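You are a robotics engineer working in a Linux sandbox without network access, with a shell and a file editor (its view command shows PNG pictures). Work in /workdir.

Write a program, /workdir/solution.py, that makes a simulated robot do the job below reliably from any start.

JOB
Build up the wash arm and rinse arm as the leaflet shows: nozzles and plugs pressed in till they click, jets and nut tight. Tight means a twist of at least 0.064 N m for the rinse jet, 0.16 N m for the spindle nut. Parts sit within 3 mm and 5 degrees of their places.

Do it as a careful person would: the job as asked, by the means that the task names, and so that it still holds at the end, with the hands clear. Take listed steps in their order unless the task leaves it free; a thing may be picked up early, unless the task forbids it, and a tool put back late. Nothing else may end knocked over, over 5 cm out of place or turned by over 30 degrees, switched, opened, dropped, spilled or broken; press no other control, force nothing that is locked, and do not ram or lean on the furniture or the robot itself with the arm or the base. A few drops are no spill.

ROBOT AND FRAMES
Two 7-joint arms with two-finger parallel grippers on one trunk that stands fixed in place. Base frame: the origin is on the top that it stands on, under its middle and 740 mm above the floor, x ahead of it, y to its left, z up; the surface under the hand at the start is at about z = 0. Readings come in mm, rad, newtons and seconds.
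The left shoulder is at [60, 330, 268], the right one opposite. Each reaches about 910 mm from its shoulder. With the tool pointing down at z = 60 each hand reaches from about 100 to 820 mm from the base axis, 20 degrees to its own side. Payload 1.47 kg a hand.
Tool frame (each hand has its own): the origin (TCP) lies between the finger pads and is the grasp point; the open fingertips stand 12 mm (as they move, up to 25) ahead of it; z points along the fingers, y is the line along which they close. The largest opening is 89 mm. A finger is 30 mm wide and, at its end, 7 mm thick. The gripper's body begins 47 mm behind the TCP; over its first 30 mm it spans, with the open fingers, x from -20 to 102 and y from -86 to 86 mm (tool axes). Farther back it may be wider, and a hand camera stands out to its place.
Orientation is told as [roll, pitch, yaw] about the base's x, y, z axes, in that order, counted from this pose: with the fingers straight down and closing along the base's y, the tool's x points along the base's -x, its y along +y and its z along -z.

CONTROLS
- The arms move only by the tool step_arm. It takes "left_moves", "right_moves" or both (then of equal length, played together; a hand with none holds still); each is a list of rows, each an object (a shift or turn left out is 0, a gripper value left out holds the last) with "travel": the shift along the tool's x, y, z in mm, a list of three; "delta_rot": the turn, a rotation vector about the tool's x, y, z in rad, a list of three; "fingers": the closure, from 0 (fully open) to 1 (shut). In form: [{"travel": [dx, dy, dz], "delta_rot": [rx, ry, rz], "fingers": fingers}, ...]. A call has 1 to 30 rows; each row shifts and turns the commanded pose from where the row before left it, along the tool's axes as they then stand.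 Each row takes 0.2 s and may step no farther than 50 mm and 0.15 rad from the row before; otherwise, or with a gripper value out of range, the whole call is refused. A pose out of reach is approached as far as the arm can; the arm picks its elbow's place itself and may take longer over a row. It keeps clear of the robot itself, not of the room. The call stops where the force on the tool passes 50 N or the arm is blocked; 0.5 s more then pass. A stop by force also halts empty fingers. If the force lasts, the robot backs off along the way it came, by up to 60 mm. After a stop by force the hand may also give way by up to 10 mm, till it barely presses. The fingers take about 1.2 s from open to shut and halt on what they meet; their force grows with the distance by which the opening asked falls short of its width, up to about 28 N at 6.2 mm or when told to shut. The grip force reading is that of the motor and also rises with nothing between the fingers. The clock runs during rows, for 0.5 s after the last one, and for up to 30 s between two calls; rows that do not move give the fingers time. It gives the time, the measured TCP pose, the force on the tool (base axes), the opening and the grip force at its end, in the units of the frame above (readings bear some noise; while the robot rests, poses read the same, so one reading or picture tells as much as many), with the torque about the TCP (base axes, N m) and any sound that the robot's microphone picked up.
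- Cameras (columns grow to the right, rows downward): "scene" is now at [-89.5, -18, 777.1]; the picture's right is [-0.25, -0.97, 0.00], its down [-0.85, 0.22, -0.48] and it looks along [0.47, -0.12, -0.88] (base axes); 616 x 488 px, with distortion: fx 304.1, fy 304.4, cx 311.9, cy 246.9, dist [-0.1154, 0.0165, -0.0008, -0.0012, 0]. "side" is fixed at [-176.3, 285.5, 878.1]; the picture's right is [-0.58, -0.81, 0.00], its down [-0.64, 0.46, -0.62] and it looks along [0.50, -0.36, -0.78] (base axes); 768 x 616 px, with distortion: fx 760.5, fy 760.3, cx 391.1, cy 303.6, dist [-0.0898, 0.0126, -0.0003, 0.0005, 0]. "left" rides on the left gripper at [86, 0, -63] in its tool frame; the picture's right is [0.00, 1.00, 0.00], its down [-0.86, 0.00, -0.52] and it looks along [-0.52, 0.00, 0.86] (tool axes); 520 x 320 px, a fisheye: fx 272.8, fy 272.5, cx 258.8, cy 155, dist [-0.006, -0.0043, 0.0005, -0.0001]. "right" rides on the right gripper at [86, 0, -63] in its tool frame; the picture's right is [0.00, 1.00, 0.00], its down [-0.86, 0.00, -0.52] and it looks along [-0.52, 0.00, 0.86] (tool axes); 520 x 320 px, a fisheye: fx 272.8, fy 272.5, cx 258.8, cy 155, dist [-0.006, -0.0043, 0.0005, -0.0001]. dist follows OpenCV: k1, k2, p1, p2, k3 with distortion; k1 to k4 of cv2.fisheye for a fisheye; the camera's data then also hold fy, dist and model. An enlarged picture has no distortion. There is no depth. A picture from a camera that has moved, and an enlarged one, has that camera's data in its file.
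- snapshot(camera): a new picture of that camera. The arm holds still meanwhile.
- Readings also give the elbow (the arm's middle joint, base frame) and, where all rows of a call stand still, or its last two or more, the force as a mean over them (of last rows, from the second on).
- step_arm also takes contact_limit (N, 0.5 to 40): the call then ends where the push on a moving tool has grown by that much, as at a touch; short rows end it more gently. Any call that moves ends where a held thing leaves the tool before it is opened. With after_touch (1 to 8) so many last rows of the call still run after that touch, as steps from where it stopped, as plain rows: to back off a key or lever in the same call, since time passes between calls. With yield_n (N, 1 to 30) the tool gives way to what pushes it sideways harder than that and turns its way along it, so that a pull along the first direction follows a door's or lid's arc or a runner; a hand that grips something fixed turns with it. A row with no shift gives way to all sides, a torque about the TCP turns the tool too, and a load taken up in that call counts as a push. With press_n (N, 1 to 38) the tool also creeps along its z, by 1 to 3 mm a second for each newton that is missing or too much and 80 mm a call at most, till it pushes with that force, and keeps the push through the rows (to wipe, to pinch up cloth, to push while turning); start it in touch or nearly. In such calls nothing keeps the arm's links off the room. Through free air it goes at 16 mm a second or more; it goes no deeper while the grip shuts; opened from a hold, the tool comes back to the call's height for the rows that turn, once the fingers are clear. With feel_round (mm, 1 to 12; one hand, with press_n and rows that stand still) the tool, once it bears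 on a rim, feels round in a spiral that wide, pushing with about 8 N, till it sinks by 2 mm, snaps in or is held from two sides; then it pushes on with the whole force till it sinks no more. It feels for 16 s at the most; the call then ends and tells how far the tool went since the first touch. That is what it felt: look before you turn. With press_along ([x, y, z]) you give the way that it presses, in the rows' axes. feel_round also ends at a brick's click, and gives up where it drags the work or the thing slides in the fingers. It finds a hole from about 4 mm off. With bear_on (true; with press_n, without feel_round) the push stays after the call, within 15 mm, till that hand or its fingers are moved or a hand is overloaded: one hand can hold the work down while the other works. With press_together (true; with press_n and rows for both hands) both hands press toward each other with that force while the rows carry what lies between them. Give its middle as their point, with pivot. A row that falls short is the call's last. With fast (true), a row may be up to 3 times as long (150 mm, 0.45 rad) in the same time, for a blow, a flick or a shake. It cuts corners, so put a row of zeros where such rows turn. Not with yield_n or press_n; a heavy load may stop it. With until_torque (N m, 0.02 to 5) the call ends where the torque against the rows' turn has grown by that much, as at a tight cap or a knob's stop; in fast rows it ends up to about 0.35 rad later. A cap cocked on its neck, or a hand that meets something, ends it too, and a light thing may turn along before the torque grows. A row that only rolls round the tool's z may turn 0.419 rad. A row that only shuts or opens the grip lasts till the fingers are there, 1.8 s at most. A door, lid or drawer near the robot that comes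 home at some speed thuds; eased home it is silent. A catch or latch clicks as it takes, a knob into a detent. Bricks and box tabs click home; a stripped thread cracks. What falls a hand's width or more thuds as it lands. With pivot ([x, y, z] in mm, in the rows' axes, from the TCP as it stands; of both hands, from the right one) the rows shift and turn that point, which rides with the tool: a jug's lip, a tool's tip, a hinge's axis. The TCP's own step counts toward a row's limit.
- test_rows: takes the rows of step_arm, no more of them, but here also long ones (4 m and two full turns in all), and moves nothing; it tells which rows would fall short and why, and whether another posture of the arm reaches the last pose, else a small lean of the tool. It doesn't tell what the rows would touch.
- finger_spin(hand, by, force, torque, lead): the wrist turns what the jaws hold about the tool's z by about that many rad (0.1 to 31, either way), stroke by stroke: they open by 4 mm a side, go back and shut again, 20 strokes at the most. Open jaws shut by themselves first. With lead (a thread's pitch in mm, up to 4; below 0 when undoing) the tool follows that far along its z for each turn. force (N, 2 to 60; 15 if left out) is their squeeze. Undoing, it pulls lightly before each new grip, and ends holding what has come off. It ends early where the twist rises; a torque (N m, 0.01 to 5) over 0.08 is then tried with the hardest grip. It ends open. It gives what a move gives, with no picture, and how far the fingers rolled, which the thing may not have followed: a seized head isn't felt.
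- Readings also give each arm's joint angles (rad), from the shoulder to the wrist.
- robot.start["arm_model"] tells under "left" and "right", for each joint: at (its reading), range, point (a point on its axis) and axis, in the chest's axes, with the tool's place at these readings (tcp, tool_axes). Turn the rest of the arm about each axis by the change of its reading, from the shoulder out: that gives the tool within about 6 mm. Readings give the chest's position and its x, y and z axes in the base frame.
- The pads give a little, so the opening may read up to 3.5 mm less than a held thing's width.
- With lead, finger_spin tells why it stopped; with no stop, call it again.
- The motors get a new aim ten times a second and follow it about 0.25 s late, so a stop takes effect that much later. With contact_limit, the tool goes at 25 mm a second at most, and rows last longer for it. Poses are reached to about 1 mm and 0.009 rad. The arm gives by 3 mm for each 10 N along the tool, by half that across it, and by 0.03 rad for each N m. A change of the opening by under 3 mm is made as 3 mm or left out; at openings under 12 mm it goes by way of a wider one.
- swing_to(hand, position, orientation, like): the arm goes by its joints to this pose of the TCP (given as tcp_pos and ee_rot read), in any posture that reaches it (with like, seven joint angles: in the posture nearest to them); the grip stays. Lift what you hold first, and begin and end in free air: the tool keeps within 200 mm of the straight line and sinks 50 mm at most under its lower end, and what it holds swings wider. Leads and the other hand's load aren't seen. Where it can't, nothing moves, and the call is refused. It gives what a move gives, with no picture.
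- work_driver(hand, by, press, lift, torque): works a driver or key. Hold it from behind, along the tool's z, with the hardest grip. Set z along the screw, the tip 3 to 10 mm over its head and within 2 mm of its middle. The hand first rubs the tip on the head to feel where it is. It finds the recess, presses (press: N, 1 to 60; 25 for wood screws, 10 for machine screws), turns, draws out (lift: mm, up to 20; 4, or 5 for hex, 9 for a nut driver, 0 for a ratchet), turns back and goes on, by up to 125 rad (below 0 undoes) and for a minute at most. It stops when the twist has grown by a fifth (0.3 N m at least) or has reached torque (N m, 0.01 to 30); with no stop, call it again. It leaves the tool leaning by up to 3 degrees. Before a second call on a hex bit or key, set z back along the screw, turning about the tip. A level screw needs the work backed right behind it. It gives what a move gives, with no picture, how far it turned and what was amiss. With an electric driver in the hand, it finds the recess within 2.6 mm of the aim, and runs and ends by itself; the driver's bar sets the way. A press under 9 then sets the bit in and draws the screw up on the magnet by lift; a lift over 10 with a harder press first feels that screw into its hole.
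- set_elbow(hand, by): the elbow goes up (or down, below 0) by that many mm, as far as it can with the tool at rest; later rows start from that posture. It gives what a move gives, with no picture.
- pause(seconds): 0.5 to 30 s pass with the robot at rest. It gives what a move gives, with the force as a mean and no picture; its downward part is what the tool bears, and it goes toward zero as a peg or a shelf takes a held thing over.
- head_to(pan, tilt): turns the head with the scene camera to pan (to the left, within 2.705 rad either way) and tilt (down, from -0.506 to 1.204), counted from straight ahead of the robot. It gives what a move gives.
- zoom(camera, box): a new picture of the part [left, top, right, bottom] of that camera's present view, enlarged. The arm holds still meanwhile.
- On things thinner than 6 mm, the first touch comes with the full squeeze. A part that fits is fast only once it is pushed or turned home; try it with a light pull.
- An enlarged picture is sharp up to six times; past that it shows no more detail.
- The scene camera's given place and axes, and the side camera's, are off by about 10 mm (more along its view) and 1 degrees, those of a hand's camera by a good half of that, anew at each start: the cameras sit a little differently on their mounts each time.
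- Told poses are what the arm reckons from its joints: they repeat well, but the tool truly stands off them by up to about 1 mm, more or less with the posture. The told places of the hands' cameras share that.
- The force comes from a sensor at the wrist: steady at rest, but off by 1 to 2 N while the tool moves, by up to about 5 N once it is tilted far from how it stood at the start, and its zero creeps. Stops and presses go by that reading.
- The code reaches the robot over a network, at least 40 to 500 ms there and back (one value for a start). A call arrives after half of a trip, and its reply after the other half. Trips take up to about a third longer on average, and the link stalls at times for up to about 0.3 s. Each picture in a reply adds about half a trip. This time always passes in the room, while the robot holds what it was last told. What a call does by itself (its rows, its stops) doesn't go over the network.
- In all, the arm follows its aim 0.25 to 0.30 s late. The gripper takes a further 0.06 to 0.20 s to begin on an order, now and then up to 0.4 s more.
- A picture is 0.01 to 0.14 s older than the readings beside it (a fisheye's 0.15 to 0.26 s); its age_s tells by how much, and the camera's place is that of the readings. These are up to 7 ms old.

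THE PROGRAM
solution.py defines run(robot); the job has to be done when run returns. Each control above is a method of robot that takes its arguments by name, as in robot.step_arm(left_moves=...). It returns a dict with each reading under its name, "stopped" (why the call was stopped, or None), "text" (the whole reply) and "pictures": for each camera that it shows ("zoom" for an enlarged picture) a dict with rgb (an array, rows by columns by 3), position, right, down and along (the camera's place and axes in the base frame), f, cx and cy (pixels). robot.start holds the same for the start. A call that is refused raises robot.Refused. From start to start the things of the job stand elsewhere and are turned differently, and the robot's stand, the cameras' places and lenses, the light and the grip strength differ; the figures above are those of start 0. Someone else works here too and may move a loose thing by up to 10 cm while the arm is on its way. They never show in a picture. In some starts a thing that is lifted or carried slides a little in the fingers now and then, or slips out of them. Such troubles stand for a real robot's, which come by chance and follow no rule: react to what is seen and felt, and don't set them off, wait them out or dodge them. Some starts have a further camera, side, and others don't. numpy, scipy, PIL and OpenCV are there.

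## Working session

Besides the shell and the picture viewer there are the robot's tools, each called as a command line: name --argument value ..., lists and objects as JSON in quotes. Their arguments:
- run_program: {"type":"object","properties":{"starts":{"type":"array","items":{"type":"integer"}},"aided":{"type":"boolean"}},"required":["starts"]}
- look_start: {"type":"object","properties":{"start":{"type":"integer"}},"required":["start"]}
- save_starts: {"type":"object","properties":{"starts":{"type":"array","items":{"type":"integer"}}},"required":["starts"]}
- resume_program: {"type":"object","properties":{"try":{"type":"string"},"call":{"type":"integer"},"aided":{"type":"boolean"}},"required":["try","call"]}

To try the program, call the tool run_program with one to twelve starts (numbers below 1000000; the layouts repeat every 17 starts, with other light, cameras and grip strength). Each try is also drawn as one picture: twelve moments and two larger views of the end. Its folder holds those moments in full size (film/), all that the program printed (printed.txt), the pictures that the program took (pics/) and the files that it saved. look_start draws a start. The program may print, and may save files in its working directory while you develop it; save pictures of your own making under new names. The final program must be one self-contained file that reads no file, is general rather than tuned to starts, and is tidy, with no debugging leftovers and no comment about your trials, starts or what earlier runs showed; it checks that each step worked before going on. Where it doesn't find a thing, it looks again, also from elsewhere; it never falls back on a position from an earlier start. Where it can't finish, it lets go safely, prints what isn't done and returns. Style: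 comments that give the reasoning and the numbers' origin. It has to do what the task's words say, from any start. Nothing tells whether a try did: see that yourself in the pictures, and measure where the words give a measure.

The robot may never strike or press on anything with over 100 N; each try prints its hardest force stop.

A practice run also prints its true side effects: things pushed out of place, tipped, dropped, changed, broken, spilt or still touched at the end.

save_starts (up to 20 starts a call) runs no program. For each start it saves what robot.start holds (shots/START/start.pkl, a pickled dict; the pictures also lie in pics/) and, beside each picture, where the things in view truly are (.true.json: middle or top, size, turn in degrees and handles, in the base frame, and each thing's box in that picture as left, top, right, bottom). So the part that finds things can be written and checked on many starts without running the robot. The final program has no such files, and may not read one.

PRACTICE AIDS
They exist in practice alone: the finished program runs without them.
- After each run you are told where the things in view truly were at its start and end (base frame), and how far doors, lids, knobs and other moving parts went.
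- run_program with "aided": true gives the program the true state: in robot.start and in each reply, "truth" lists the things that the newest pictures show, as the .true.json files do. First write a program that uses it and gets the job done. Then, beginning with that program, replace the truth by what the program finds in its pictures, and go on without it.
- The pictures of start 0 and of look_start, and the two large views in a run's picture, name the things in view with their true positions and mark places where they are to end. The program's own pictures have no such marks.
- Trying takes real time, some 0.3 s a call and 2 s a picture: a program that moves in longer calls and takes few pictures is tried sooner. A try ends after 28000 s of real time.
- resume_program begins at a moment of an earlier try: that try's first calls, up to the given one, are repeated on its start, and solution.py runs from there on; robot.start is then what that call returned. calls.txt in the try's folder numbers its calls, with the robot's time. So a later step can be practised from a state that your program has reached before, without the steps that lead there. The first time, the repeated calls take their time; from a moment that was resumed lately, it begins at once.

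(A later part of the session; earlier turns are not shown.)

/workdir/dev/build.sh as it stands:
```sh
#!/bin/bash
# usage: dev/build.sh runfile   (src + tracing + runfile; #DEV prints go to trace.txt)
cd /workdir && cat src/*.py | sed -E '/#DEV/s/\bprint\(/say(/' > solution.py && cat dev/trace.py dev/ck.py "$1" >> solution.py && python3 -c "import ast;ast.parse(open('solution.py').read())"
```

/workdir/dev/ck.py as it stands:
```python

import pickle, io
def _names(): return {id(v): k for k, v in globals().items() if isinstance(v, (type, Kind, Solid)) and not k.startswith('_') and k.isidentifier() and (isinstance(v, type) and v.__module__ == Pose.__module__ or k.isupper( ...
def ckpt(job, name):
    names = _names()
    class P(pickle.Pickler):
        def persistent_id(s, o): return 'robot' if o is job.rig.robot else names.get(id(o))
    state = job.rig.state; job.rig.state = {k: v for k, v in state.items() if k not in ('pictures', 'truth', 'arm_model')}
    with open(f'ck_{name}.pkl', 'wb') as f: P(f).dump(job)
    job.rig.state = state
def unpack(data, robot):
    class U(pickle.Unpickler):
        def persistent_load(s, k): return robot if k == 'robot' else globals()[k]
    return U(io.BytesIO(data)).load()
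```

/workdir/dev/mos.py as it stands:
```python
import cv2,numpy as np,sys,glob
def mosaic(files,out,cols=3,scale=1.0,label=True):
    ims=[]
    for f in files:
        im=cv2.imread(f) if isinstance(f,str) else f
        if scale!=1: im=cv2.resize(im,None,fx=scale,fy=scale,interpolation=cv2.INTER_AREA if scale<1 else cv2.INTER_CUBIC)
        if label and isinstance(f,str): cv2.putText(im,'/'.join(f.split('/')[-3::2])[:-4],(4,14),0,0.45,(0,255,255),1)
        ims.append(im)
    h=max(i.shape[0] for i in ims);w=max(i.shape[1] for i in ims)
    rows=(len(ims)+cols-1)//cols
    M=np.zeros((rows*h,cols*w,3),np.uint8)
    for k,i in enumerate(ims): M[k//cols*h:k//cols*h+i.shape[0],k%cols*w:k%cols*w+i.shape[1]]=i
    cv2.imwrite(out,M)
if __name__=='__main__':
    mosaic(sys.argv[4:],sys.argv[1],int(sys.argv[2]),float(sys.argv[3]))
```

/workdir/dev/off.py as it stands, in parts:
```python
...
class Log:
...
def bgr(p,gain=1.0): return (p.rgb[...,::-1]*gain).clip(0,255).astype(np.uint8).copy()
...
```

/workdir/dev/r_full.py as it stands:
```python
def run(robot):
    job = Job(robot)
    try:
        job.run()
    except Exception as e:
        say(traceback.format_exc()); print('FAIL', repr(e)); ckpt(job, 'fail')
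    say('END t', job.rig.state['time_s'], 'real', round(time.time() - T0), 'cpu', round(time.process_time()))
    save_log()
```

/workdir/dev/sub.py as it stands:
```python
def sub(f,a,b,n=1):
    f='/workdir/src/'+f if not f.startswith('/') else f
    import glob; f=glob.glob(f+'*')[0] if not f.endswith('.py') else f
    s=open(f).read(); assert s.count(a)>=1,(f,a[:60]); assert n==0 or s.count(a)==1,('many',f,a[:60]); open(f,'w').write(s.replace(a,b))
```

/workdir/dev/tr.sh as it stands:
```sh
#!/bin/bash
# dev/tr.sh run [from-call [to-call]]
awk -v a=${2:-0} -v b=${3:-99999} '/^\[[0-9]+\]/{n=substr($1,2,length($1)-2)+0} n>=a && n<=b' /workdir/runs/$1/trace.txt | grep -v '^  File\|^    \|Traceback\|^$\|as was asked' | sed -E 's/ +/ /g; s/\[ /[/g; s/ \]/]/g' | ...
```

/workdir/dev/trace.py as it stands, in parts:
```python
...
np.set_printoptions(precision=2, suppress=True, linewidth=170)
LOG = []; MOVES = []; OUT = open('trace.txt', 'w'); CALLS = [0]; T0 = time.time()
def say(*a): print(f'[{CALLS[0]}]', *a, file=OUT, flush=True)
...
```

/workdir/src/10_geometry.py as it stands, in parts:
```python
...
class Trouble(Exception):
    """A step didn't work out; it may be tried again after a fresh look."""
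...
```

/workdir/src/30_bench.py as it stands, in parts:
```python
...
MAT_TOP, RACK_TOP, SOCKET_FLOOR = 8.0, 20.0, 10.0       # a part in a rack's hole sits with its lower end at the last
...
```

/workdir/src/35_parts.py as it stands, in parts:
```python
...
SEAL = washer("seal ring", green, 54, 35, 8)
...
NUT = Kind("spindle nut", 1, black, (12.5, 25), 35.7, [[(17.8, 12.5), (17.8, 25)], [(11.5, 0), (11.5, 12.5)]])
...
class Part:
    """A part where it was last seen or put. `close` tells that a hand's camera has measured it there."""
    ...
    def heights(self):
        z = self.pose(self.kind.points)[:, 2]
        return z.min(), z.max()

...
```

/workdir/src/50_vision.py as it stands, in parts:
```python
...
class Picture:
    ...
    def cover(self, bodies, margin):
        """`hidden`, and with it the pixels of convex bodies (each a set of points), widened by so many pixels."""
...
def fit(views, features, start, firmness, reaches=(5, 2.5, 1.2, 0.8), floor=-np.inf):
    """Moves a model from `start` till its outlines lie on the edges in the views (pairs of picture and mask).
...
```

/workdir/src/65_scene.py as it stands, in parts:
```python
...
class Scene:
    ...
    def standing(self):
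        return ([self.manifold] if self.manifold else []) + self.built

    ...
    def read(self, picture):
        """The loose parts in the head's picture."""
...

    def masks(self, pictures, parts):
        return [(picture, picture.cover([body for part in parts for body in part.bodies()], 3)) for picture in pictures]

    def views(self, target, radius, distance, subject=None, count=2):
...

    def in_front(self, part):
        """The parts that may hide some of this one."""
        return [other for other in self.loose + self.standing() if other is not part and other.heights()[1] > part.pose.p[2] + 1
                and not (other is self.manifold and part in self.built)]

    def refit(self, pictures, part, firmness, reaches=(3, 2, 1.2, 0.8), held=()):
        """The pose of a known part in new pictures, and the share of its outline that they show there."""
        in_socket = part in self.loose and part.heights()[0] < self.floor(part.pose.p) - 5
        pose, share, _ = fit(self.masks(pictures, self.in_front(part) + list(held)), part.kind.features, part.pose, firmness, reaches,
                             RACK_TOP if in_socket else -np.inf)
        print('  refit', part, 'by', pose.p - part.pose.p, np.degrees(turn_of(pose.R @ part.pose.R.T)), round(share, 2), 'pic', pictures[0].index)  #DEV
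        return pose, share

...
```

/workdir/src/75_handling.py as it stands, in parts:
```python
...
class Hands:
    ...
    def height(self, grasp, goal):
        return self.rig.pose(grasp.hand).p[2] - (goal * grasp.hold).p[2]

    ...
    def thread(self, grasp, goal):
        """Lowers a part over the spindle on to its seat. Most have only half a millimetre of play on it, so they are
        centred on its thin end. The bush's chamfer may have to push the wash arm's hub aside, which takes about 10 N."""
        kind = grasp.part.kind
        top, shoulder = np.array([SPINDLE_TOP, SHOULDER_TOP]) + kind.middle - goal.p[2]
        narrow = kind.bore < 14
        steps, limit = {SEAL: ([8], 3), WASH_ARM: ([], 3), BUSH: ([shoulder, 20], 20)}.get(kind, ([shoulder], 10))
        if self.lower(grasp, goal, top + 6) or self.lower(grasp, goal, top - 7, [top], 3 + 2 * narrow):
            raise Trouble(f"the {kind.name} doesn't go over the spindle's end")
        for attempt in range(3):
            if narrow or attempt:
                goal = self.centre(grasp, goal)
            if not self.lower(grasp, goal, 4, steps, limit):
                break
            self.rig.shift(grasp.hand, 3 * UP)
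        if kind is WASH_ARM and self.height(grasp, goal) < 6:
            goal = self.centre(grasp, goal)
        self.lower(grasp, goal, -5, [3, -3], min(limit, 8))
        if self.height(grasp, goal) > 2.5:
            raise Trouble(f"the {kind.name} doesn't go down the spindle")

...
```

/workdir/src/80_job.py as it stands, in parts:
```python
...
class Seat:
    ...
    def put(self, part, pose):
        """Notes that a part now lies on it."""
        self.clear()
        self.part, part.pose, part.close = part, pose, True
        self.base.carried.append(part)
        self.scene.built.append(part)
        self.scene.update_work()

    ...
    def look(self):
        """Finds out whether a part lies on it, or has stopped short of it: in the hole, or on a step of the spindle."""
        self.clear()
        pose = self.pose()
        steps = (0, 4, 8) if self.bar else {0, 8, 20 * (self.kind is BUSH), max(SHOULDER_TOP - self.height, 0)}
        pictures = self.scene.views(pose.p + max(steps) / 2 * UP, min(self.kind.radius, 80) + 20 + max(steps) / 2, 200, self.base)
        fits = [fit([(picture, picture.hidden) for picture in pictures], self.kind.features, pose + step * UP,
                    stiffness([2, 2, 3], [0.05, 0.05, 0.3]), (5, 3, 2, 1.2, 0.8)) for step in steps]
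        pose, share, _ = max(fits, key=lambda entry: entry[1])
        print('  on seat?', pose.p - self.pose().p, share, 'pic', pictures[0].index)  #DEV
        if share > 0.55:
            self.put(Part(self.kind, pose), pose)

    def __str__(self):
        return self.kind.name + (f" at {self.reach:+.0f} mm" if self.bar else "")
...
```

```bash
cd /workdir && W=170 dev/tr.sh 029_start2 72 | head -150
```

```text
[73] refit manifold[319. -50.1 0.] t0 a0 s0.80? by [1.14 0.61 0.] [-0.01 0.05 -0.72] 0.84 pic 25
[73] ===== seal ring t 88 real 83 cpu 10 None
[84] inspect [277.23 70.65 12.] [seal[277.8 70.9 11.9] t0 a0 s0.94]
[84] take left seal[277.8 70.9 11.9] t0 a0 s0.94 lean 48.0 (-48, 0, 54) spot [-13. -0. 20.74] 66 3.02
[92] refit seal[277.8 70.9 11.9] t0 a0 s0.94 by [-0.11 0.05 -0.04] [-0.02 -0. 0.12] 0.95 pic 29
[94] touched False False 0.52 [0.2 -0.07 0.52]
[96] grip 49.6 54 1.7 [0.6 -1.21 1.62]
[101] in hand [-1.9 0.03 1.65] [-0. -1.26 -0.] 0.51 w 49.6 pic 30
[101] refit manifold[320.2 -49.5 0.] t0 a-0 s0.84 by [-0.1 -0.41 0.] [0. -0. 0.02] 1.0 pic 30
[102] lower 150.9 -> 113.4 False [0.31 -0.16 112.26] [-0.2 0.2 0.1]
[103] lower 112.3 -> 100.4 False [0.21 0.04 100.46] [0.1 0.3 0.3]
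[104] lower 100.5 -> 4 False [-0.49 -0.36 3.06] [0.4 0.1 0.2]
[105] lower 3.1 -> -5 True [-0.09 -0.36 0.76] [-0.1 0.1 0.5]
[110] refit seal[320.1 -49.9 43.] t0 a30 s0.94 by [0.26 -0.1 -0.21] [0.04 0.17 0.24] 0.93 pic 31
[110] ===== thrust washer t 144 real 138 cpu 11 None
[116] inspect [354.58 74.96 12.] [thrust[354.7 74.9 11.7] t0 a0 s0.95]
[116] take left thrust[354.7 74.9 11.7] t0 a0 s0.95 lean 48.0 (-48, 0, 46) spot [-13. -0. 21.86] 58 3.08
[120] refit thrust[354.7 74.9 11.7] t0 a0 s0.95 by [0.02 0.17 0.01] [0. -0. 0.04] 1.0 pic 34
[123] touched False False 1.21 [-0.06 -0.42 -0.49]
[125] grip 46.0 46 27.0 [-0.79 -1.08 1.22]
[130] in hand [0.52 -0.47 0.8] [-0. -0. -0.01] 0.86 w 46.0 pic 35
[130] refit manifold[320.1 -49.9 0.] t0 a-0 s0.84 by [0.04 0.17 -0.] [0. 0. 0.03] 0.93 pic 35
[131] lower 140.3 -> 104.4 False [0.06 -0.39 104.41] [-0.7 -0.6 0.4]
[132] lower 104.4 -> 91.4 False [0.46 -0.39 91.21] [-0.5 -0.9 0.5]
[134] centre [2.49 -2.93] off [0.44 -0.18 91.21]
[137] centre [1.71 -3.83] off [-0.62 -0.31 91.21]
[140] lower 90.8 -> 4 True [0.88 -0.18 82.51] [-0.6 -0.7 0.6]
[143] centre [2.37 -3.18] off [1.13 -0.08 85.61]
[146] centre [1.06 -3.47] off [-0.07 -0.23 85.61]
[148] lower 85.6 -> 4 False [0.45 -0.15 2.71] [-0.8 -0.6 0.5]
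[149] lower 2.7 -> -5 True [-0.15 -0.15 -0.99] [-1. -0.7 1.7]
[154] refit thrust[320.1 -49.8 52.] t0 a-30 s0.95 by [-0.45 -0.51 0.11] [0.05 -0.13 0.11] 0.93 pic 36
[154] ===== wash arm t 213 real 229 cpu 13 None
[163] inspect [264.05 -175.07 34.5] [bush[265.4 -175.2 35.3] t2 a-3 s0.86]
[163] take right bush[265.4 -175.2 35.3] t2 a-3 s0.86 lean 2.0 (0, 0, 38) spot [0. 0. 4.36] 50 1.11
[167] refit bush[265.4 -175.2 35.3] t2 a-3 s0.86 by [0.13 0.33 -0.01] [0.17 0.06 -0.07] 0.94 pic 39
[169] touched False False -0.55 [0.37 -0.38 -0.55]
[171] grip 37.2 38 28.0 [0.09 0.06 0.05]
[173] put down at [89.9 -109.91 26.5]
[178] in hand [-0.29 0.09 0.29] [0.09 -2.05 0.] 0.95 w 36.8 pic 40
[180] lower 79.8 -> 8 False [-0.37 -0.1 7.85] [0.6 -0.2 -0.4]
[181] lower 7.8 -> -6 True [-0.77 0. 0.25] [0.4 -0.2 0.5]
[186] refit bush[89.9 -109.9 26.5] t0 a77 s0.86 by [-1.23 0.17 0.01] [-0. -0.07 0.05] 0.91 pic 41
[195] inspect [303.89 -227.93 19.] [jet[302.8 -226.7 22.5] t179 a-175 s0.83]
[195] take right jet[302.8 -226.7 22.5] t179 a-175 s0.83 lean 9.0 (-60, -110, 21) spot [-6.5 -0. 18.] 33 1.98
[199] refit jet[302.8 -226.7 22.5] t179 a-175 s0.83 by [0.8 0.29 -0.] [-0.01 0.01 -0.32] 0.87 pic 44
[204] touched False False -0.19 [-0.09 0.12 -0.19]
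[206] grip 20.4 21 27.7 [0.1 -0.04 -0.18]
[208] put down at [464.95 -364.83 19.48]
[210] REFUSED swing_to it found no way there; nothing moved
[217] in hand [-0.34 0.15 -0.62] [0. -2.01 -0.] 0.58 w 20.4 pic 45
[217] slid? [-2.99 0.22 2.03] [0. -17.55 -0.] 0.75
[220] lower 51.5 -> 8 True [0.73 -0.98 10.24] [0.7 -1.6 -0.1]
[231] refit wash[442.8 49.9 32.6] t1 a90 s0.91? by [1.79 -0.18 -3.7] [-0.23 0.87 -0.23] 0.85 pic 46
[231] take left wash[444.6 49.7 28.9] t0 a90 s0.85 lean 40.0 (-40, 0, 58) spot [-7.5 0. 12.98] 70 1.86
[235] refit wash[444.6 49.7 28.9] t0 a90 s0.85 by [0.23 0.05 0.] [0.02 0.04 0.01] 0.94 pic 48
[238] touched False False 0.05 [0.24 -0.35 -0.15]
[240] grip 58.0 58 27.6 [0.03 0.58 0.51]
[249] in hand [-1.08 -0.87 0.23] [0.07 0.57 -0.19] 0.91 w 58.0 pic 49
[249] refit manifold[320.1 -49.8 0.] t0 a-0 s0.84 by [0. 0. 0.] [0. 0. 0.] 0.0 pic 49
[250] lower 129.7 -> 96.4 False [-0.41 -0.04 96.04] [-1.1 -1.1 -2.7]
[251] lower 96.0 -> 83.4 False [-0.21 0.46 83.54] [-0.7 -1.3 -2.9]
[252] lower 83.5 -> 4 False [0.29 0.26 3.14] [-1.1 -0.8 -2.9]
[254] centre [4. -4.8] off [-0.12 0.26 3.14]
[257] centre [4.6 -4.4] off [-0.11 0.36 3.14]
[259] lower 2.7 -> -5 True [-0.3 -0.2 0.04] [-0.8 -1.2 -2.4]
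[264] refit wash[320.1 -49.8 69.] t0 a90 s0.85 by [-0.25 -0.37 -0.27] [-0.11 -1.28 0.07] 0.74 pic 50
[264] ===== bearing bush t 377 real 385 cpu 16 None
[266] take right bush[88.7 -109.7 26.5] t0 a77 s0.86 lean 0.0 (0, 0, 38) spot [0. 0. 21.36] 50 2.84
[272] refit bush[88.7 -109.7 26.5] t0 a77 s0.86 by [-0.68 -1.17 0.] [-0.01 -0.08 0.11] 0.84 pic 51
[276] touched False False 0.13 [0.27 -0.59 0.13]
[278] grip 36.8 38 27.6 [0.35 -0.04 0.38]
[285] in hand [-1.16 0.55 -0.05] [-0.02 -0.33 -0.] 0.95 w 36.8 pic 52
[285] refit manifold[320.1 -49.8 0.] t0 a-0 s0.84 by [-0.4 -0.37 0.] [0. -0. 0.15] 0.92 pic 52
[286] lower 110.0 -> 92.4 False [0.37 0.23 92.34] [0.3 0. -0.2]
[287] lower 92.3 -> 79.4 False [0.57 0.33 79.54] [0.5 0.3 -0.2]
[289] centre [3.32 -2.29] off [0.19 -0. 79.54]
[295] centre [2.62 -2.87] off [0.1 0.09 79.54]
[297] lower 79.3 -> 4 True [0.17 0.54 69.94] [0.6 0.1 -0.3]
[300] centre [2.54 -2.75] off [0.45 0.21 73.34]
[305] centre [2.49 -2.77] off [0.36 0.31 73.34]
[307] lower 73.6 -> 4 False [-0.59 0.53 3.64] [0.5 0.1 -0.3]
[308] lower 3.6 -> -5 True [-0.49 0.53 0.24] [0.1 -0.3 0.5]
[313] refit bush[319.7 -50.1 86.5] t0 a30 s0.86 by [-0.14 -0.08 0.15] [-0.04 -0. 0.09] 0.83 pic 53
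[313] ===== wash nozzle at +60 mm t 451 real 466 cpu 17 None
[327] inspect [153.36 121.37 10.4] [nozzle[151.8 123.5 17.5] t93 a-179 s0.97]
[327] take left nozzle[151.8 123.5 17.5] t93 a-179 s0.97 lean 12.0 (-15, -90, 20.8) spot [-5. 0. 18.] 32.8 1.65
[340] refit nozzle[151.8 123.5 17.5] t93 a-179 s0.97 by [-0.21 0.21 0.] [-0.01 0.03 -0.08] 0.99 pic 56
[345] touched True True -0.58 [0.18 -0.22 -0.58]
[347] grip 19.9 20.8 28.1 [-0.14 0.01 1.16]
[349] put down at [434.87 10.17 18.39]
[357] in hand [-0.35 -0.18 -0.6] [0. 2.27 -0.] 0.95 w 19.9 pic 57
[360] lower 60.2 -> 8 False [-0.79 0.52 8.06] [0.1 0.1 -0.5]
[362] lower 8.1 -> -6 True [0.71 0.22 -0.44] [-0.1 0. 0.2]
[372] inspect [434.87 10.17 18.39] [nozzle[435.4 9.8 18.4] t90 a-90 s0.96]
[372] take left nozzle[435.4 9.8 18.4] t90 a-90 s0.96 lean 30.0 (-60, 0, 20.8) spot [0. 0. 22.5] 32.8 2.32
[376] refit nozzle[435.4 9.8 18.4] t90 a-90 s0.96 by [-0.09 0.11 0.] [0.07 0. 0.36] 0.92 pic 60
[378] touched True True -0.89 [0.32 0.24 -0.89]
[380] grip 20.4 20.8 28.2 [0.19 -1.06 1.38]
[382] put down at [404.86 55.16 23.75]
[385] in hand [-0.02 -0.1 -0.1] [-0.01 -0.23 -0.01] 0.99 w 20.4 pic 61
[386] lower 50.1 -> 8 False [0.2 -0.53 7.6] [-0.3 0.2 0.]
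[387] lower 7.6 -> -6 True [0.8 -0.53 -0.1] [-0.5 0.6 0.9]
[392] refit nozzle[404.9 55.2 23.8] t0 a-120 s0.96 by [1.25 -0.48 0.] [0.07 -0.05 0.12] 0.99 pic 62
[392] take left nozzle[406.1 54.7 23.8] t0 a-120 s0.96 lean 0.0 (0, 0, 20.8) spot [0. 0. 22.5] 32.8 1.51
[395] refit nozzle[406.1 54.7 23.8] t0 a-120 s0.96 by [-0.72 0.09 -0.] [0. 0.07 0.14] 0.88 pic 63
[397] touched False False -0.25 [0.5 -0.14 -0.25]
[399] grip 20.4 20.8 28.3 [-0.09 -0.2 -0.01]
[401] take right wash[319.7 -50.1 69.] t0 a90 s0.85 lean 0.0 (0, 0, 35.6) spot [-178. 0. 18.05] 55.6 1.87
[405] refit wash[319.7 -50.1 69.] t0 a90 s0.85 by [-0.78 -0.11 0.05] [-0.27 -0.02 -0.05] 0.76 pic 64
[408] touched False False 0.48 [0.17 -0.14 0.28]
[410] grip 35.9 35.6 28.2 [0.25 0.16 0.21]
[410] swivel [0.26 0.02 0.05]
[413] in hand [0.26 -0.3 0.71] [-0.03 -0.33 0.] 0.89 w 20.4 pic 65
[413] refit wash[318.9 -50.2 69.1] t0 a90 s0.85 by [0.99 0.18 0.] [0.05 -0. -0.24] 0.73 pic 65
[416] lower 40.2 -> 15 False [0.12 0.14 14.82] [-0.2 0.1 0.]
[418] lower 15.1 -> 0 True [0.72 -0.66 9.72] [0.6 -0.8 -0.1]
[419] feel_round ['the left tool went since the first touch: [-3.4, -0.5, -3.9]']
[419] press [317.6 8.9 109.7] [0.07 0.73 7.47] 0.2 [-0.06 -0.49 1.63]
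[420] press [317.5 8.9 109.6] [8.09 -0.99 9.62] 0.5 [0.92 -2.03 1.45]
[421] press [317.4 8.8 109.6] [4.61 0.8 15.41] 0.4 [-0.67 -2.2 4.52]
[422] press [317.9 8.7 109.1] [3.39 2.52 19.4] 0.6 [-0.43 -2.23 5.13]
[423] >> heard: snap
[423] press [317.7 8.8 106.] [3.33 2.8 19.26] -0.1 [-0.66 -3.13 7.03]
[423] relax [3.33 2.8 19.26] [-0.66 -3.13 7.03]
[424] relax [6.9 -3.06 4.93] [1.05 -1.52 2.25]
[425] relax [7.37 -4.12 2.32] [0.87 2.59 0.2]
[430] refit nozzle[320.3 10. 81.6] t0 a-30 s0.96 by [-1.64 -1.1 -0.27] [0.4 -0.51 0.04] 0.86 pic 66
[433] ===== wash nozzle at +100 mm t 644 real 855 cpu 23 None
[446] inspect [189.52 174.95 18.4] [nozzle[195.6 174.7 18.4] t90 a80 s0.97]
[450] take right nozzle[195.6 174.7 18.4] t90 a80 s0.97 lean 30.0 (-60, 0, 20.8) spot [0. 0. 22.5] 32.8 2.67
[455] refit nozzle[195.6 174.7 18.4] t90 a80 s0.97 by [0.47 -0.99 0.] [-0.07 0.01 0.1] 0.91 pic 69
[457] touched True True -1.15 [0.04 -0.13 -1.15]
[459] grip 20.8 20.8 28.1 [-0.69 -0.31 1.11]
[461] put down at [404.86 55.16 23.75]
[464] in hand [-0.52 0.01 -0.61] [0. 0.06 0.] 0.92 w 20.8 pic 70
[465] lower 49.7 -> 8 False [-0. 0.72 7.4] [0.5 0.9 0.2]
[467] lower 7.4 -> -6 True [0.2 -0.38 -0.8] [0.4 1. 0.6]
[472] refit nozzle[404.9 55.2 23.8] t0 a120 s0.97 by [1.23 -1.17 0.] [-0.04 0.03 0.07] 0.91 pic 71
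[474] take left nozzle[406.1 54. 23.8] t0 a120 s0.97 lean 0.0 (0, 0, 20.8) spot [0. 0. 22.5] 32.8 1.54
[478] refit nozzle[406.1 54. 23.8] t0 a120 s0.97 by [-0.02 0.03 -0.] [0.04 -0.08 0.01] 1.0 pic 72
[480] touched False False -0.25 [0.25 0.07 -0.25]
[482] grip 20.8 20.8 28.2 [-0.22 -0.01 0.42]
[484] take right wash[319.9 -50.1 69.1] t0 a90 s0.85 lean 0.0 (0, 0, 35.6) spot [-178. 0. 18.05] 55.6 1.95
[491] refit wash[319.9 -50.1 69.1] t0 a90 s0.85 by [-1.58 -1.01 0.03] [0.13 -0.08 0.34] 0.74 pic 73
[493] touched False False -0.61 [-0.23 -0.15 -0.61]
[495] grip 36.3 35.6 27.7 [0.19 -0.19 -0.01]
[495] swivel [0.09 0.1 -0.05]
[498] in hand [-0.13 -0.01 -0.3] [0. 0.27 -0.] 0.97 w 20.8 pic 74
[498] refit wash[318.4 -51.1 69.1] t0 a90 s0.85 by [0.17 0.06 0.] [0. -0. -0.28] 0.99 pic 74
```

```bash
cd /workdir && W=170 dev/tr.sh 029_start2 498 | head -70; echo; W=170 dev/tr.sh 029_start0 300 | head -70
```

```text
[498] in hand [-0.13 -0.01 -0.3] [0. 0.27 -0.] 0.97 w 20.8 pic 74
[498] refit wash[318.4 -51.1 69.1] t0 a90 s0.85 by [0.17 0.06 0.] [0. -0. -0.28] 0.99 pic 74
[500] lower 40.2 -> 15 False [0.44 0.18 14.8] [0.3 -0.1 -0.5]
[502] lower 15.1 -> 0 True [0.54 -0.92 8.2] [0. -0.5 1.]
[503] feel_round ['the left tool went since the first touch: [-2.2, 1.5, -5.2]']
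[503] press [317.6 49.8 106.7] [0.36 0.22 7.96] 1.6 [0.35 -0.16 3.45]
[504] press [317.7 49.7 105.9] [-0.55 -0.8 13.15] 0.6 [-0.71 1.16 7.05]
[505] >> heard: snap
[505] press [317.7 49.9 104.7] [0.51 0.71 14.82] -0.4 [-0.5 -2.37 8.8]
[505] relax [0.51 0.71 14.82] [-0.5 -2.37 8.8]
[506] relax [4.45 -3.1 4.6] [1.87 -0.81 2.88]
[507] relax [3.56 -2.99 1.63] [1.4 3.28 0.73]
[512] refit nozzle[319. 49. 81.7] t0 a150 s0.97 by [-0.77 -0.32 0.53] [2.34 -1.97 -0.06] 0.92 pic 75
[515] ===== wash nozzle at +140 mm t 783 real 1132 cpu 25 None
[529] inspect [117.82 171.35 10.4] [nozzle[119.8 172.8 10.4] t90 a-48 s0.95]
[529] take left nozzle[119.8 172.8 10.4] t90 a-48 s0.95 lean 15.0 (15, -90, 20.8) spot [5.5 0. 17.5] 32.8 1.71
[536] refit nozzle[119.8 172.8 10.4] t90 a-48 s0.95 by [-0.05 -0.33 0.] [0.02 0.01 -0.16] 0.96 pic 78
[538] touched True True -0.89 [0.51 0.2 -0.89]
[540] grip 19.9 20.8 28.2 [0.54 -0.71 2.26]
[542] put down at [179.84 175.11 18.4]
[548] in hand [-0.57 0.03 -0.17] [0. -0.92 0.] 0.88 w 19.9 pic 79
[549] lower 60.5 -> 8 False [-0.56 -0.82 7.37] [0.2 0.2 -0.3]
[551] lower 7.4 -> -6 True [-0.26 0.38 -0.33] [-0.5 -0.4 0.5]
[566] inspect [179.84 175.11 18.4] [nozzle[178.9 175.2 18.3] t90 a30 s0.93]
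[566] take left nozzle[178.9 175.2 18.3] t90 a30 s0.93 lean 34.0 (-56, 0, 20.8) spot [1.5 0. 22.5] 32.8 2.78
[570] refit nozzle[178.9 175.2 18.3] t90 a30 s0.93 by [-0.17 -0.18 -0.] [-0.05 0.08 0.05] 0.92 pic 82
[573] touched True True -0.63 [0.32 0.14 -0.63]
[575] grip 20.4 20.8 27.9 [0.94 -1.22 1.54]
[577] put down at [404.86 55.16 23.75]
[580] in hand [-0.62 -0.24 -0.39] [-0.01 -0.59 -0.01] 0.99 w 20.4 pic 83
[582] lower 49.0 -> 8 False [0.29 0.16 8.51] [0.4 0.4 0.5]
[583] lower 8.5 -> -6 True [-0.01 0.16 0.51] [-0.2 0.6 1.]
[588] refit nozzle[404.9 55.2 23.8] t0 a-120 s0.93 by [0.15 1.03 0.] [0.04 -0.03 0.42] 0.97 pic 84
[588] take left nozzle[405. 56.2 23.8] t0 a-120 s0.93 lean 0.0 (0, 0, 20.8) spot [0. 0. 22.5] 32.8 1.5
[591] refit nozzle[405. 56.2 23.8] t0 a-120 s0.93 by [-0.21 0.02 0.] [-0. 0.07 0.17] 0.88 pic 85
[593] touched False False -0.05 [-0.32 0.01 -0.05]
[595] grip 20.8 20.8 27.8 [-0.09 -0.06 -0.01]
[597] take right wash[318.5 -51. 69.1] t0 a90 s0.85 lean 0.0 (0, 0, 35.6) spot [-178. 0. 18.05] 55.6 1.89
[600] refit wash[318.5 -51. 69.1] t0 a90 s0.85 by [-0.13 -0.23 0.09] [-0.18 0.04 0.23] 0.78 pic 86
[602] touched False False 0.35 [-0.12 0.27 0.35]
[604] grip 36.3 35.6 28.3 [0.49 0.87 -0.07]
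[604] swivel [0.26 0.07 0.]
[607] in hand [-0.84 -0.16 -0.83] [-0.01 -0.04 -0.] 0.94 w 20.8 pic 87
[607] refit wash[318.4 -51.3 69.2] t0 a90 s0.85 by [0.29 0.64 0.] [0. -0. -0.18] 0.89 pic 87
[608] lower 40.0 -> 15 False [0.08 -0.44 15.41] [0.3 0. 0.]
[610] lower 15.6 -> 0 True [0.28 -0.84 8.01] [0. -0.7 0.5]
[611] STOP step_arm stopped in row 2 (left hand): it sank and bears again, or is held from two sides; the commanded pose is now th
[611] feel_round ['the left tool went since the first touch: [-1.9, 1.9, -3.9]', 'stopped in row 2 (left hand): it sank and bears again, or is held from two sides; the co
[611] press [317.6 90.6 106.6] [-0.89 0.32 7.3] 2.7 [-0.43 -0.68 4.5]
[612] press [317.7 90.4 107.1] [-2.13 2.58 7.99] 1.7 [-1.49 -2.45 5.56]
[613] press [317.5 90.1 107.7] [-2.5 4.1 12.47] 0.8 [-1.84 -3.66 9.19]
[614] press [317.6 90. 107.4] [-4.48 4.32 17.14] 0.1 [-3.65 -4.92 14.13]
[615] >> heard: snap
[615] press [317.3 90.1 104.2] [-2.22 3.59 15.08] -0.4 [-1.99 -1.84 12.69]
[615] relax [-2.22 3.59 15.08] [-1.99 -1.84 12.69]
[616] relax [1.05 -1.17 3.69] [1.11 1.07 3.26]
[617] relax [0.99 -2.61 1.59] [1.43 1.97 1.7]
[622] refit nozzle[319.2 89.4 81.3] t0 a-60 s0.93 by [0. 0. 0.] [0. 0. 0.] 0.0 pic 88
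[622] TROUBLE wash nozzle at +140 mm Trouble("the wash nozzle isn't where it should be") None
[635] on seat? [-1.02 -0.06 1.08] 0.9095458903145394 pic 89
<run_path>.Trouble: the wash nozzle isn't where it should be
During handling of the above exception, another exception occurred:
AttributeError: 'Picture' object has no attribute 'index'
[643] END t 967.7 real 1417 cpu 30

[300] refit nozzle[454.8 5.3 23.7] t0 a-120 s0.93 by [-0.3 0.14 -0.] [0.03 0.04 -0.11] 0.79 pic 56
[304] touched False False 0.95 [-0.23 0.02 -0.25]
[306] grip 20.3 20.8 27.9 [-0.01 0.27 0.58]
[308] take right wash[369.1 -100.9 69.] t0 a90 s0.83 lean 0.0 (0, 0, 35.6) spot [-178. 0. 18.05] 55.6 1.66
[314] refit wash[369.1 -100.9 69.] t0 a90 s0.83 by [1.9 -0.01 0.11] [-0.4 0.07 0.44] 0.77 pic 57
[318] touched False False 0.11 [0.22 0.41 0.32]
[320] grip 36.0 35.6 27.7 [-0.01 -0.16 -0.39]
[320] swivel [0.39 -0.07 -0.44]
[323] in hand [-0.36 -0.25 -0.15] [-0.02 -0.05 0.] 0.92 w 20.3 pic 58
[323] refit wash[371. -100.9 69.1] t0 a90 s0.83 by [-2.07 0.14 0.] [0.02 -0. -0.49] 0.92 pic 58
[325] lower 40.8 -> 15 False [0.3 -0.22 14.64] [0. 0.5 0.5]
[327] lower 14.9 -> 0 True [0.6 -0.32 9.24] [0.7 0. 0.9]
[328] STOP step_arm stopped in row 2 (left hand): it sank and bears again, or is held from two sides; the commanded pose is now th
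[328] feel_round ['the left tool went since the first touch: [-3.6, 2.3, -1.1]', 'stopped in row 2 (left hand): it sank and bears again, or is held from two sides; the co
[328] press [366.3 -39.1 111.3] [-0.4 0.94 7.28] 0.2 [-0.09 -0.23 1.57]
[329] press [366.4 -39.3 111.3] [-1.27 1.7 6.22] 0.2 [-0.15 -0.68 1.97]
[330] press [367.1 -39.7 111.3] [-0.88 1.73 8.93] 0.4 [-0.04 -0.87 2.69]
[331] press [366.7 -39.8 110.] [-1.71 2.46 11.23] -0.1 [-0.57 -1.51 4.61]
[332] press [366.9 -39.9 109.6] [-2.51 3.8 14.56] 0.0 [-0.67 -1.5 4.92]
[333] press [367.2 -39.8 109.1] [-3.52 3.68 17.31] 0.1 [-1.04 -1.37 5.7]
[334] press [367.3 -39.9 108.8] [-3.27 4.96 20.7] 0.0 [-0.73 -1.79 7.13]
[335] press [367.4 -39.8 108.3] [-4.27 5.05 23.72] 0.1 [-0.98 -1.89 7.57]
[336] >> heard: snap
[336] press [367.5 -40.1 104.4] [-1.78 2.8 21.15] -0.7 [-1.47 -1.82 9.18]
[336] relax [-1.78 2.8 21.15] [-1.47 -1.82 9.18]
[337] relax [3.01 -4.13 7.13] [0.46 2.62 2.84]
[338] relax [3.26 -4.37 2.66] [1.4 2.77 0.82]
[343] refit nozzle[369.2 -40.7 81.5] t0 a-90 s0.93 by [-1.51 -0.08 -0.45] [-1.07 0.41 0.08] 0.87 pic 59
[346] ===== wash nozzle at +100 mm t 585 real 740 cpu 20 None
[356] inspect [241.32 153.56 18.39] [nozzle[247.6 154.2 18.3] t90 a99 s0.96]
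[356] take left nozzle[247.6 154.2 18.3] t90 a99 s0.96 lean 0.0 (0, 90, 20.8) spot [0. -0. 15.5] 32.8 1.08
[360] refit nozzle[247.6 154.2 18.3] t90 a99 s0.96 by [-0.07 0.23 0.] [-0.08 -0.01 0.62] 0.98 pic 62
[364] touched True True -0.93 [-0.17 -0.43 -0.93]
[366] grip 0.0 20.8 21.1 [0.31 0.45 0.62]
[366] TROUBLE wash nozzle at +100 mm Trouble("the fingers didn't shut on the wash nozzle") None
<run_path>.Trouble: the fingers didn't shut on the wash nozzle
During handling of the above exception, another exception occurred:
AttributeError: 'Picture' object has no attribute 'index'
[378] END t 622.6 real 783 cpu 23
```

```bash
cd /workdir && cat > /tmp/a.py <<'E'
exec(open('/workdir/dev/off.py').read())
L=Log('029_start2')
ims=[]
for i in (66,75,87,88):
    p=L[i]; im=bgr(p,1.2); im[p.hidden>0]=im[p.hidden>0]//2+np.array([0,0,60],np.uint8); ims.append(cv2.resize(im,(400,400)))
cv2.imwrite('/tmp/v.png',np.hstack(ims))
E
python3 /tmp/a.py
```

```text
(no output)
```

View /tmp/v.png

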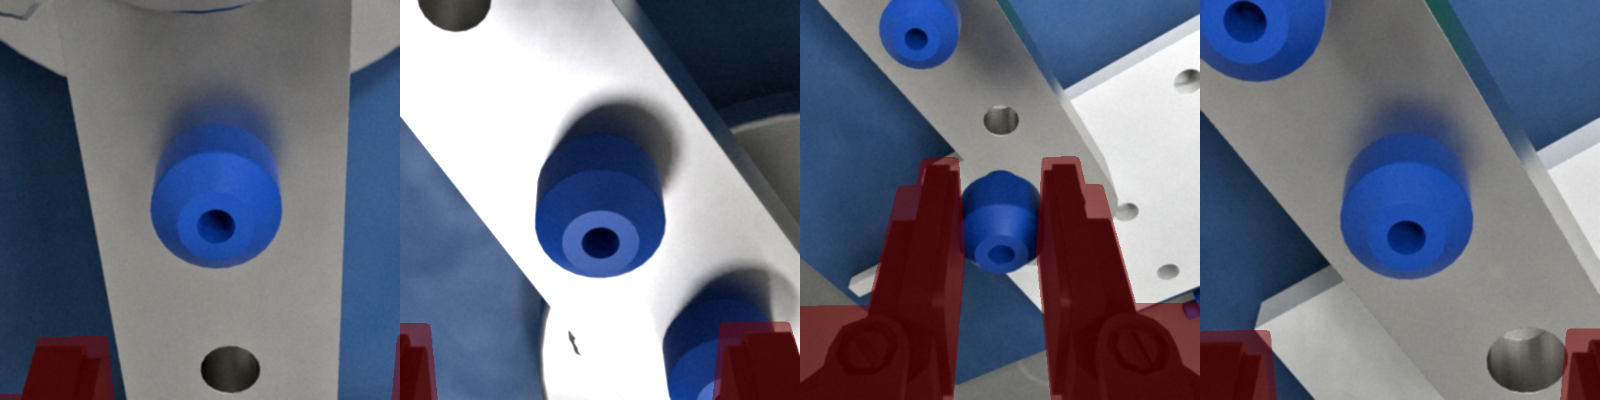

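```bash
cd /workdir && cat dev/sub.py && cat > /tmp/e.py <<'E'
exec(open('/workdir/dev/sub.py').read())
sub('65','''    def masks(self, pictures, parts):
        return [(picture, picture.cover([body for part in parts for body in part.bodies()], 3)) for picture in pictures]
''','''    def masks(self, pictures, parts, above=-np.inf):
        """Pairs each picture with the mask of some parts; of their bodies, only those that reach above a level count."""
        bodies = [body for part in parts for body in part.bodies() if body[:, 2].max() > above]
        return [(picture, picture.cover(bodies, 3)) for picture in pictures]
''')
sub('65','''    def in_front(self, part):
        """The parts that may hide some of this one."""
        return [other for other in self.loose + self.standing() if other is not part and other.heights()[1] > part.pose.p[2] + 1
                and not (other is self.manifold and part in self.built)]

''','')
sub('65','''        pose, share, _ = fit(self.masks(pictures, self.in_front(part) + list(held)), part.kind.features, part.pose, firmness, reaches,
                             RACK_TOP if in_socket else -np.inf)
''','''        others = [other for other in self.loose + (self.built if part in self.built else self.standing()) if other is not part]
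        pose, share, _ = fit(self.masks(pictures, others + list(held), part.pose.p[2] + 1), part.kind.features, part.pose, firmness,
                             reaches, RACK_TOP if in_socket else -np.inf)
''')
sub('75','''{SEAL: ([8], 3),''','''{SEAL: ([8], 6),''')
sub('75','''        if self.height(grasp, goal) > 2.5:
            raise Trouble(f"the {kind.name} doesn't go down the spindle")''','''        if self.height(grasp, goal) > (4.5 if kind is SEAL else 2.5):       # round again, the seal drops the rest of the way
            raise Trouble(f"the {kind.name} doesn't go down the spindle")''')
sub('80','''        if share > 0.55:
            self.put(Part(self.kind, pose), pose)
''','''        if share > 0.55:
            self.put(Part(self.kind, pose), pose)
            self.done = not self.bar and self.kind is not NUT and pose.p[2] - self.pose().p[2] < 1.5      # it need only lie there
''')
E
python3 /tmp/e.py && sed -i 's/^LOG = \[\]; MOVES/Picture.index = -1\nLOG = []; MOVES/' dev/trace.py && OMP_NUM_THREADS=1 python3 dev/mock.py 0 | tail -5; dev/build.sh dev/r_full.py
```

```text
def sub(f,a,b,n=1):
    f='/workdir/src/'+f if not f.startswith('/') else f
    import glob; f=glob.glob(f+'*')[0] if not f.endswith('.py') else f
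    s=open(f).read(); assert s.count(a)>=1,(f,a[:60]); assert n==0 or s.count(a)==1,('many',f,a[:60]); open(f,'w').write(s.replace(a,b))
0 ok cpu 32 sim 2066 calls 804 l:nozzle90>90p0E r:nozzle90>0p-60 l:nozzle90>90p0 l:nozzle90>0p-60 l:nozzle90>0p-60 l:nozzle90>90p0E l:nozzle90>0p34 l:nozzle90>90p0 l:nozzle90>0p-60 r:nozzle90>0p-60 r:jet90>0p-60
```

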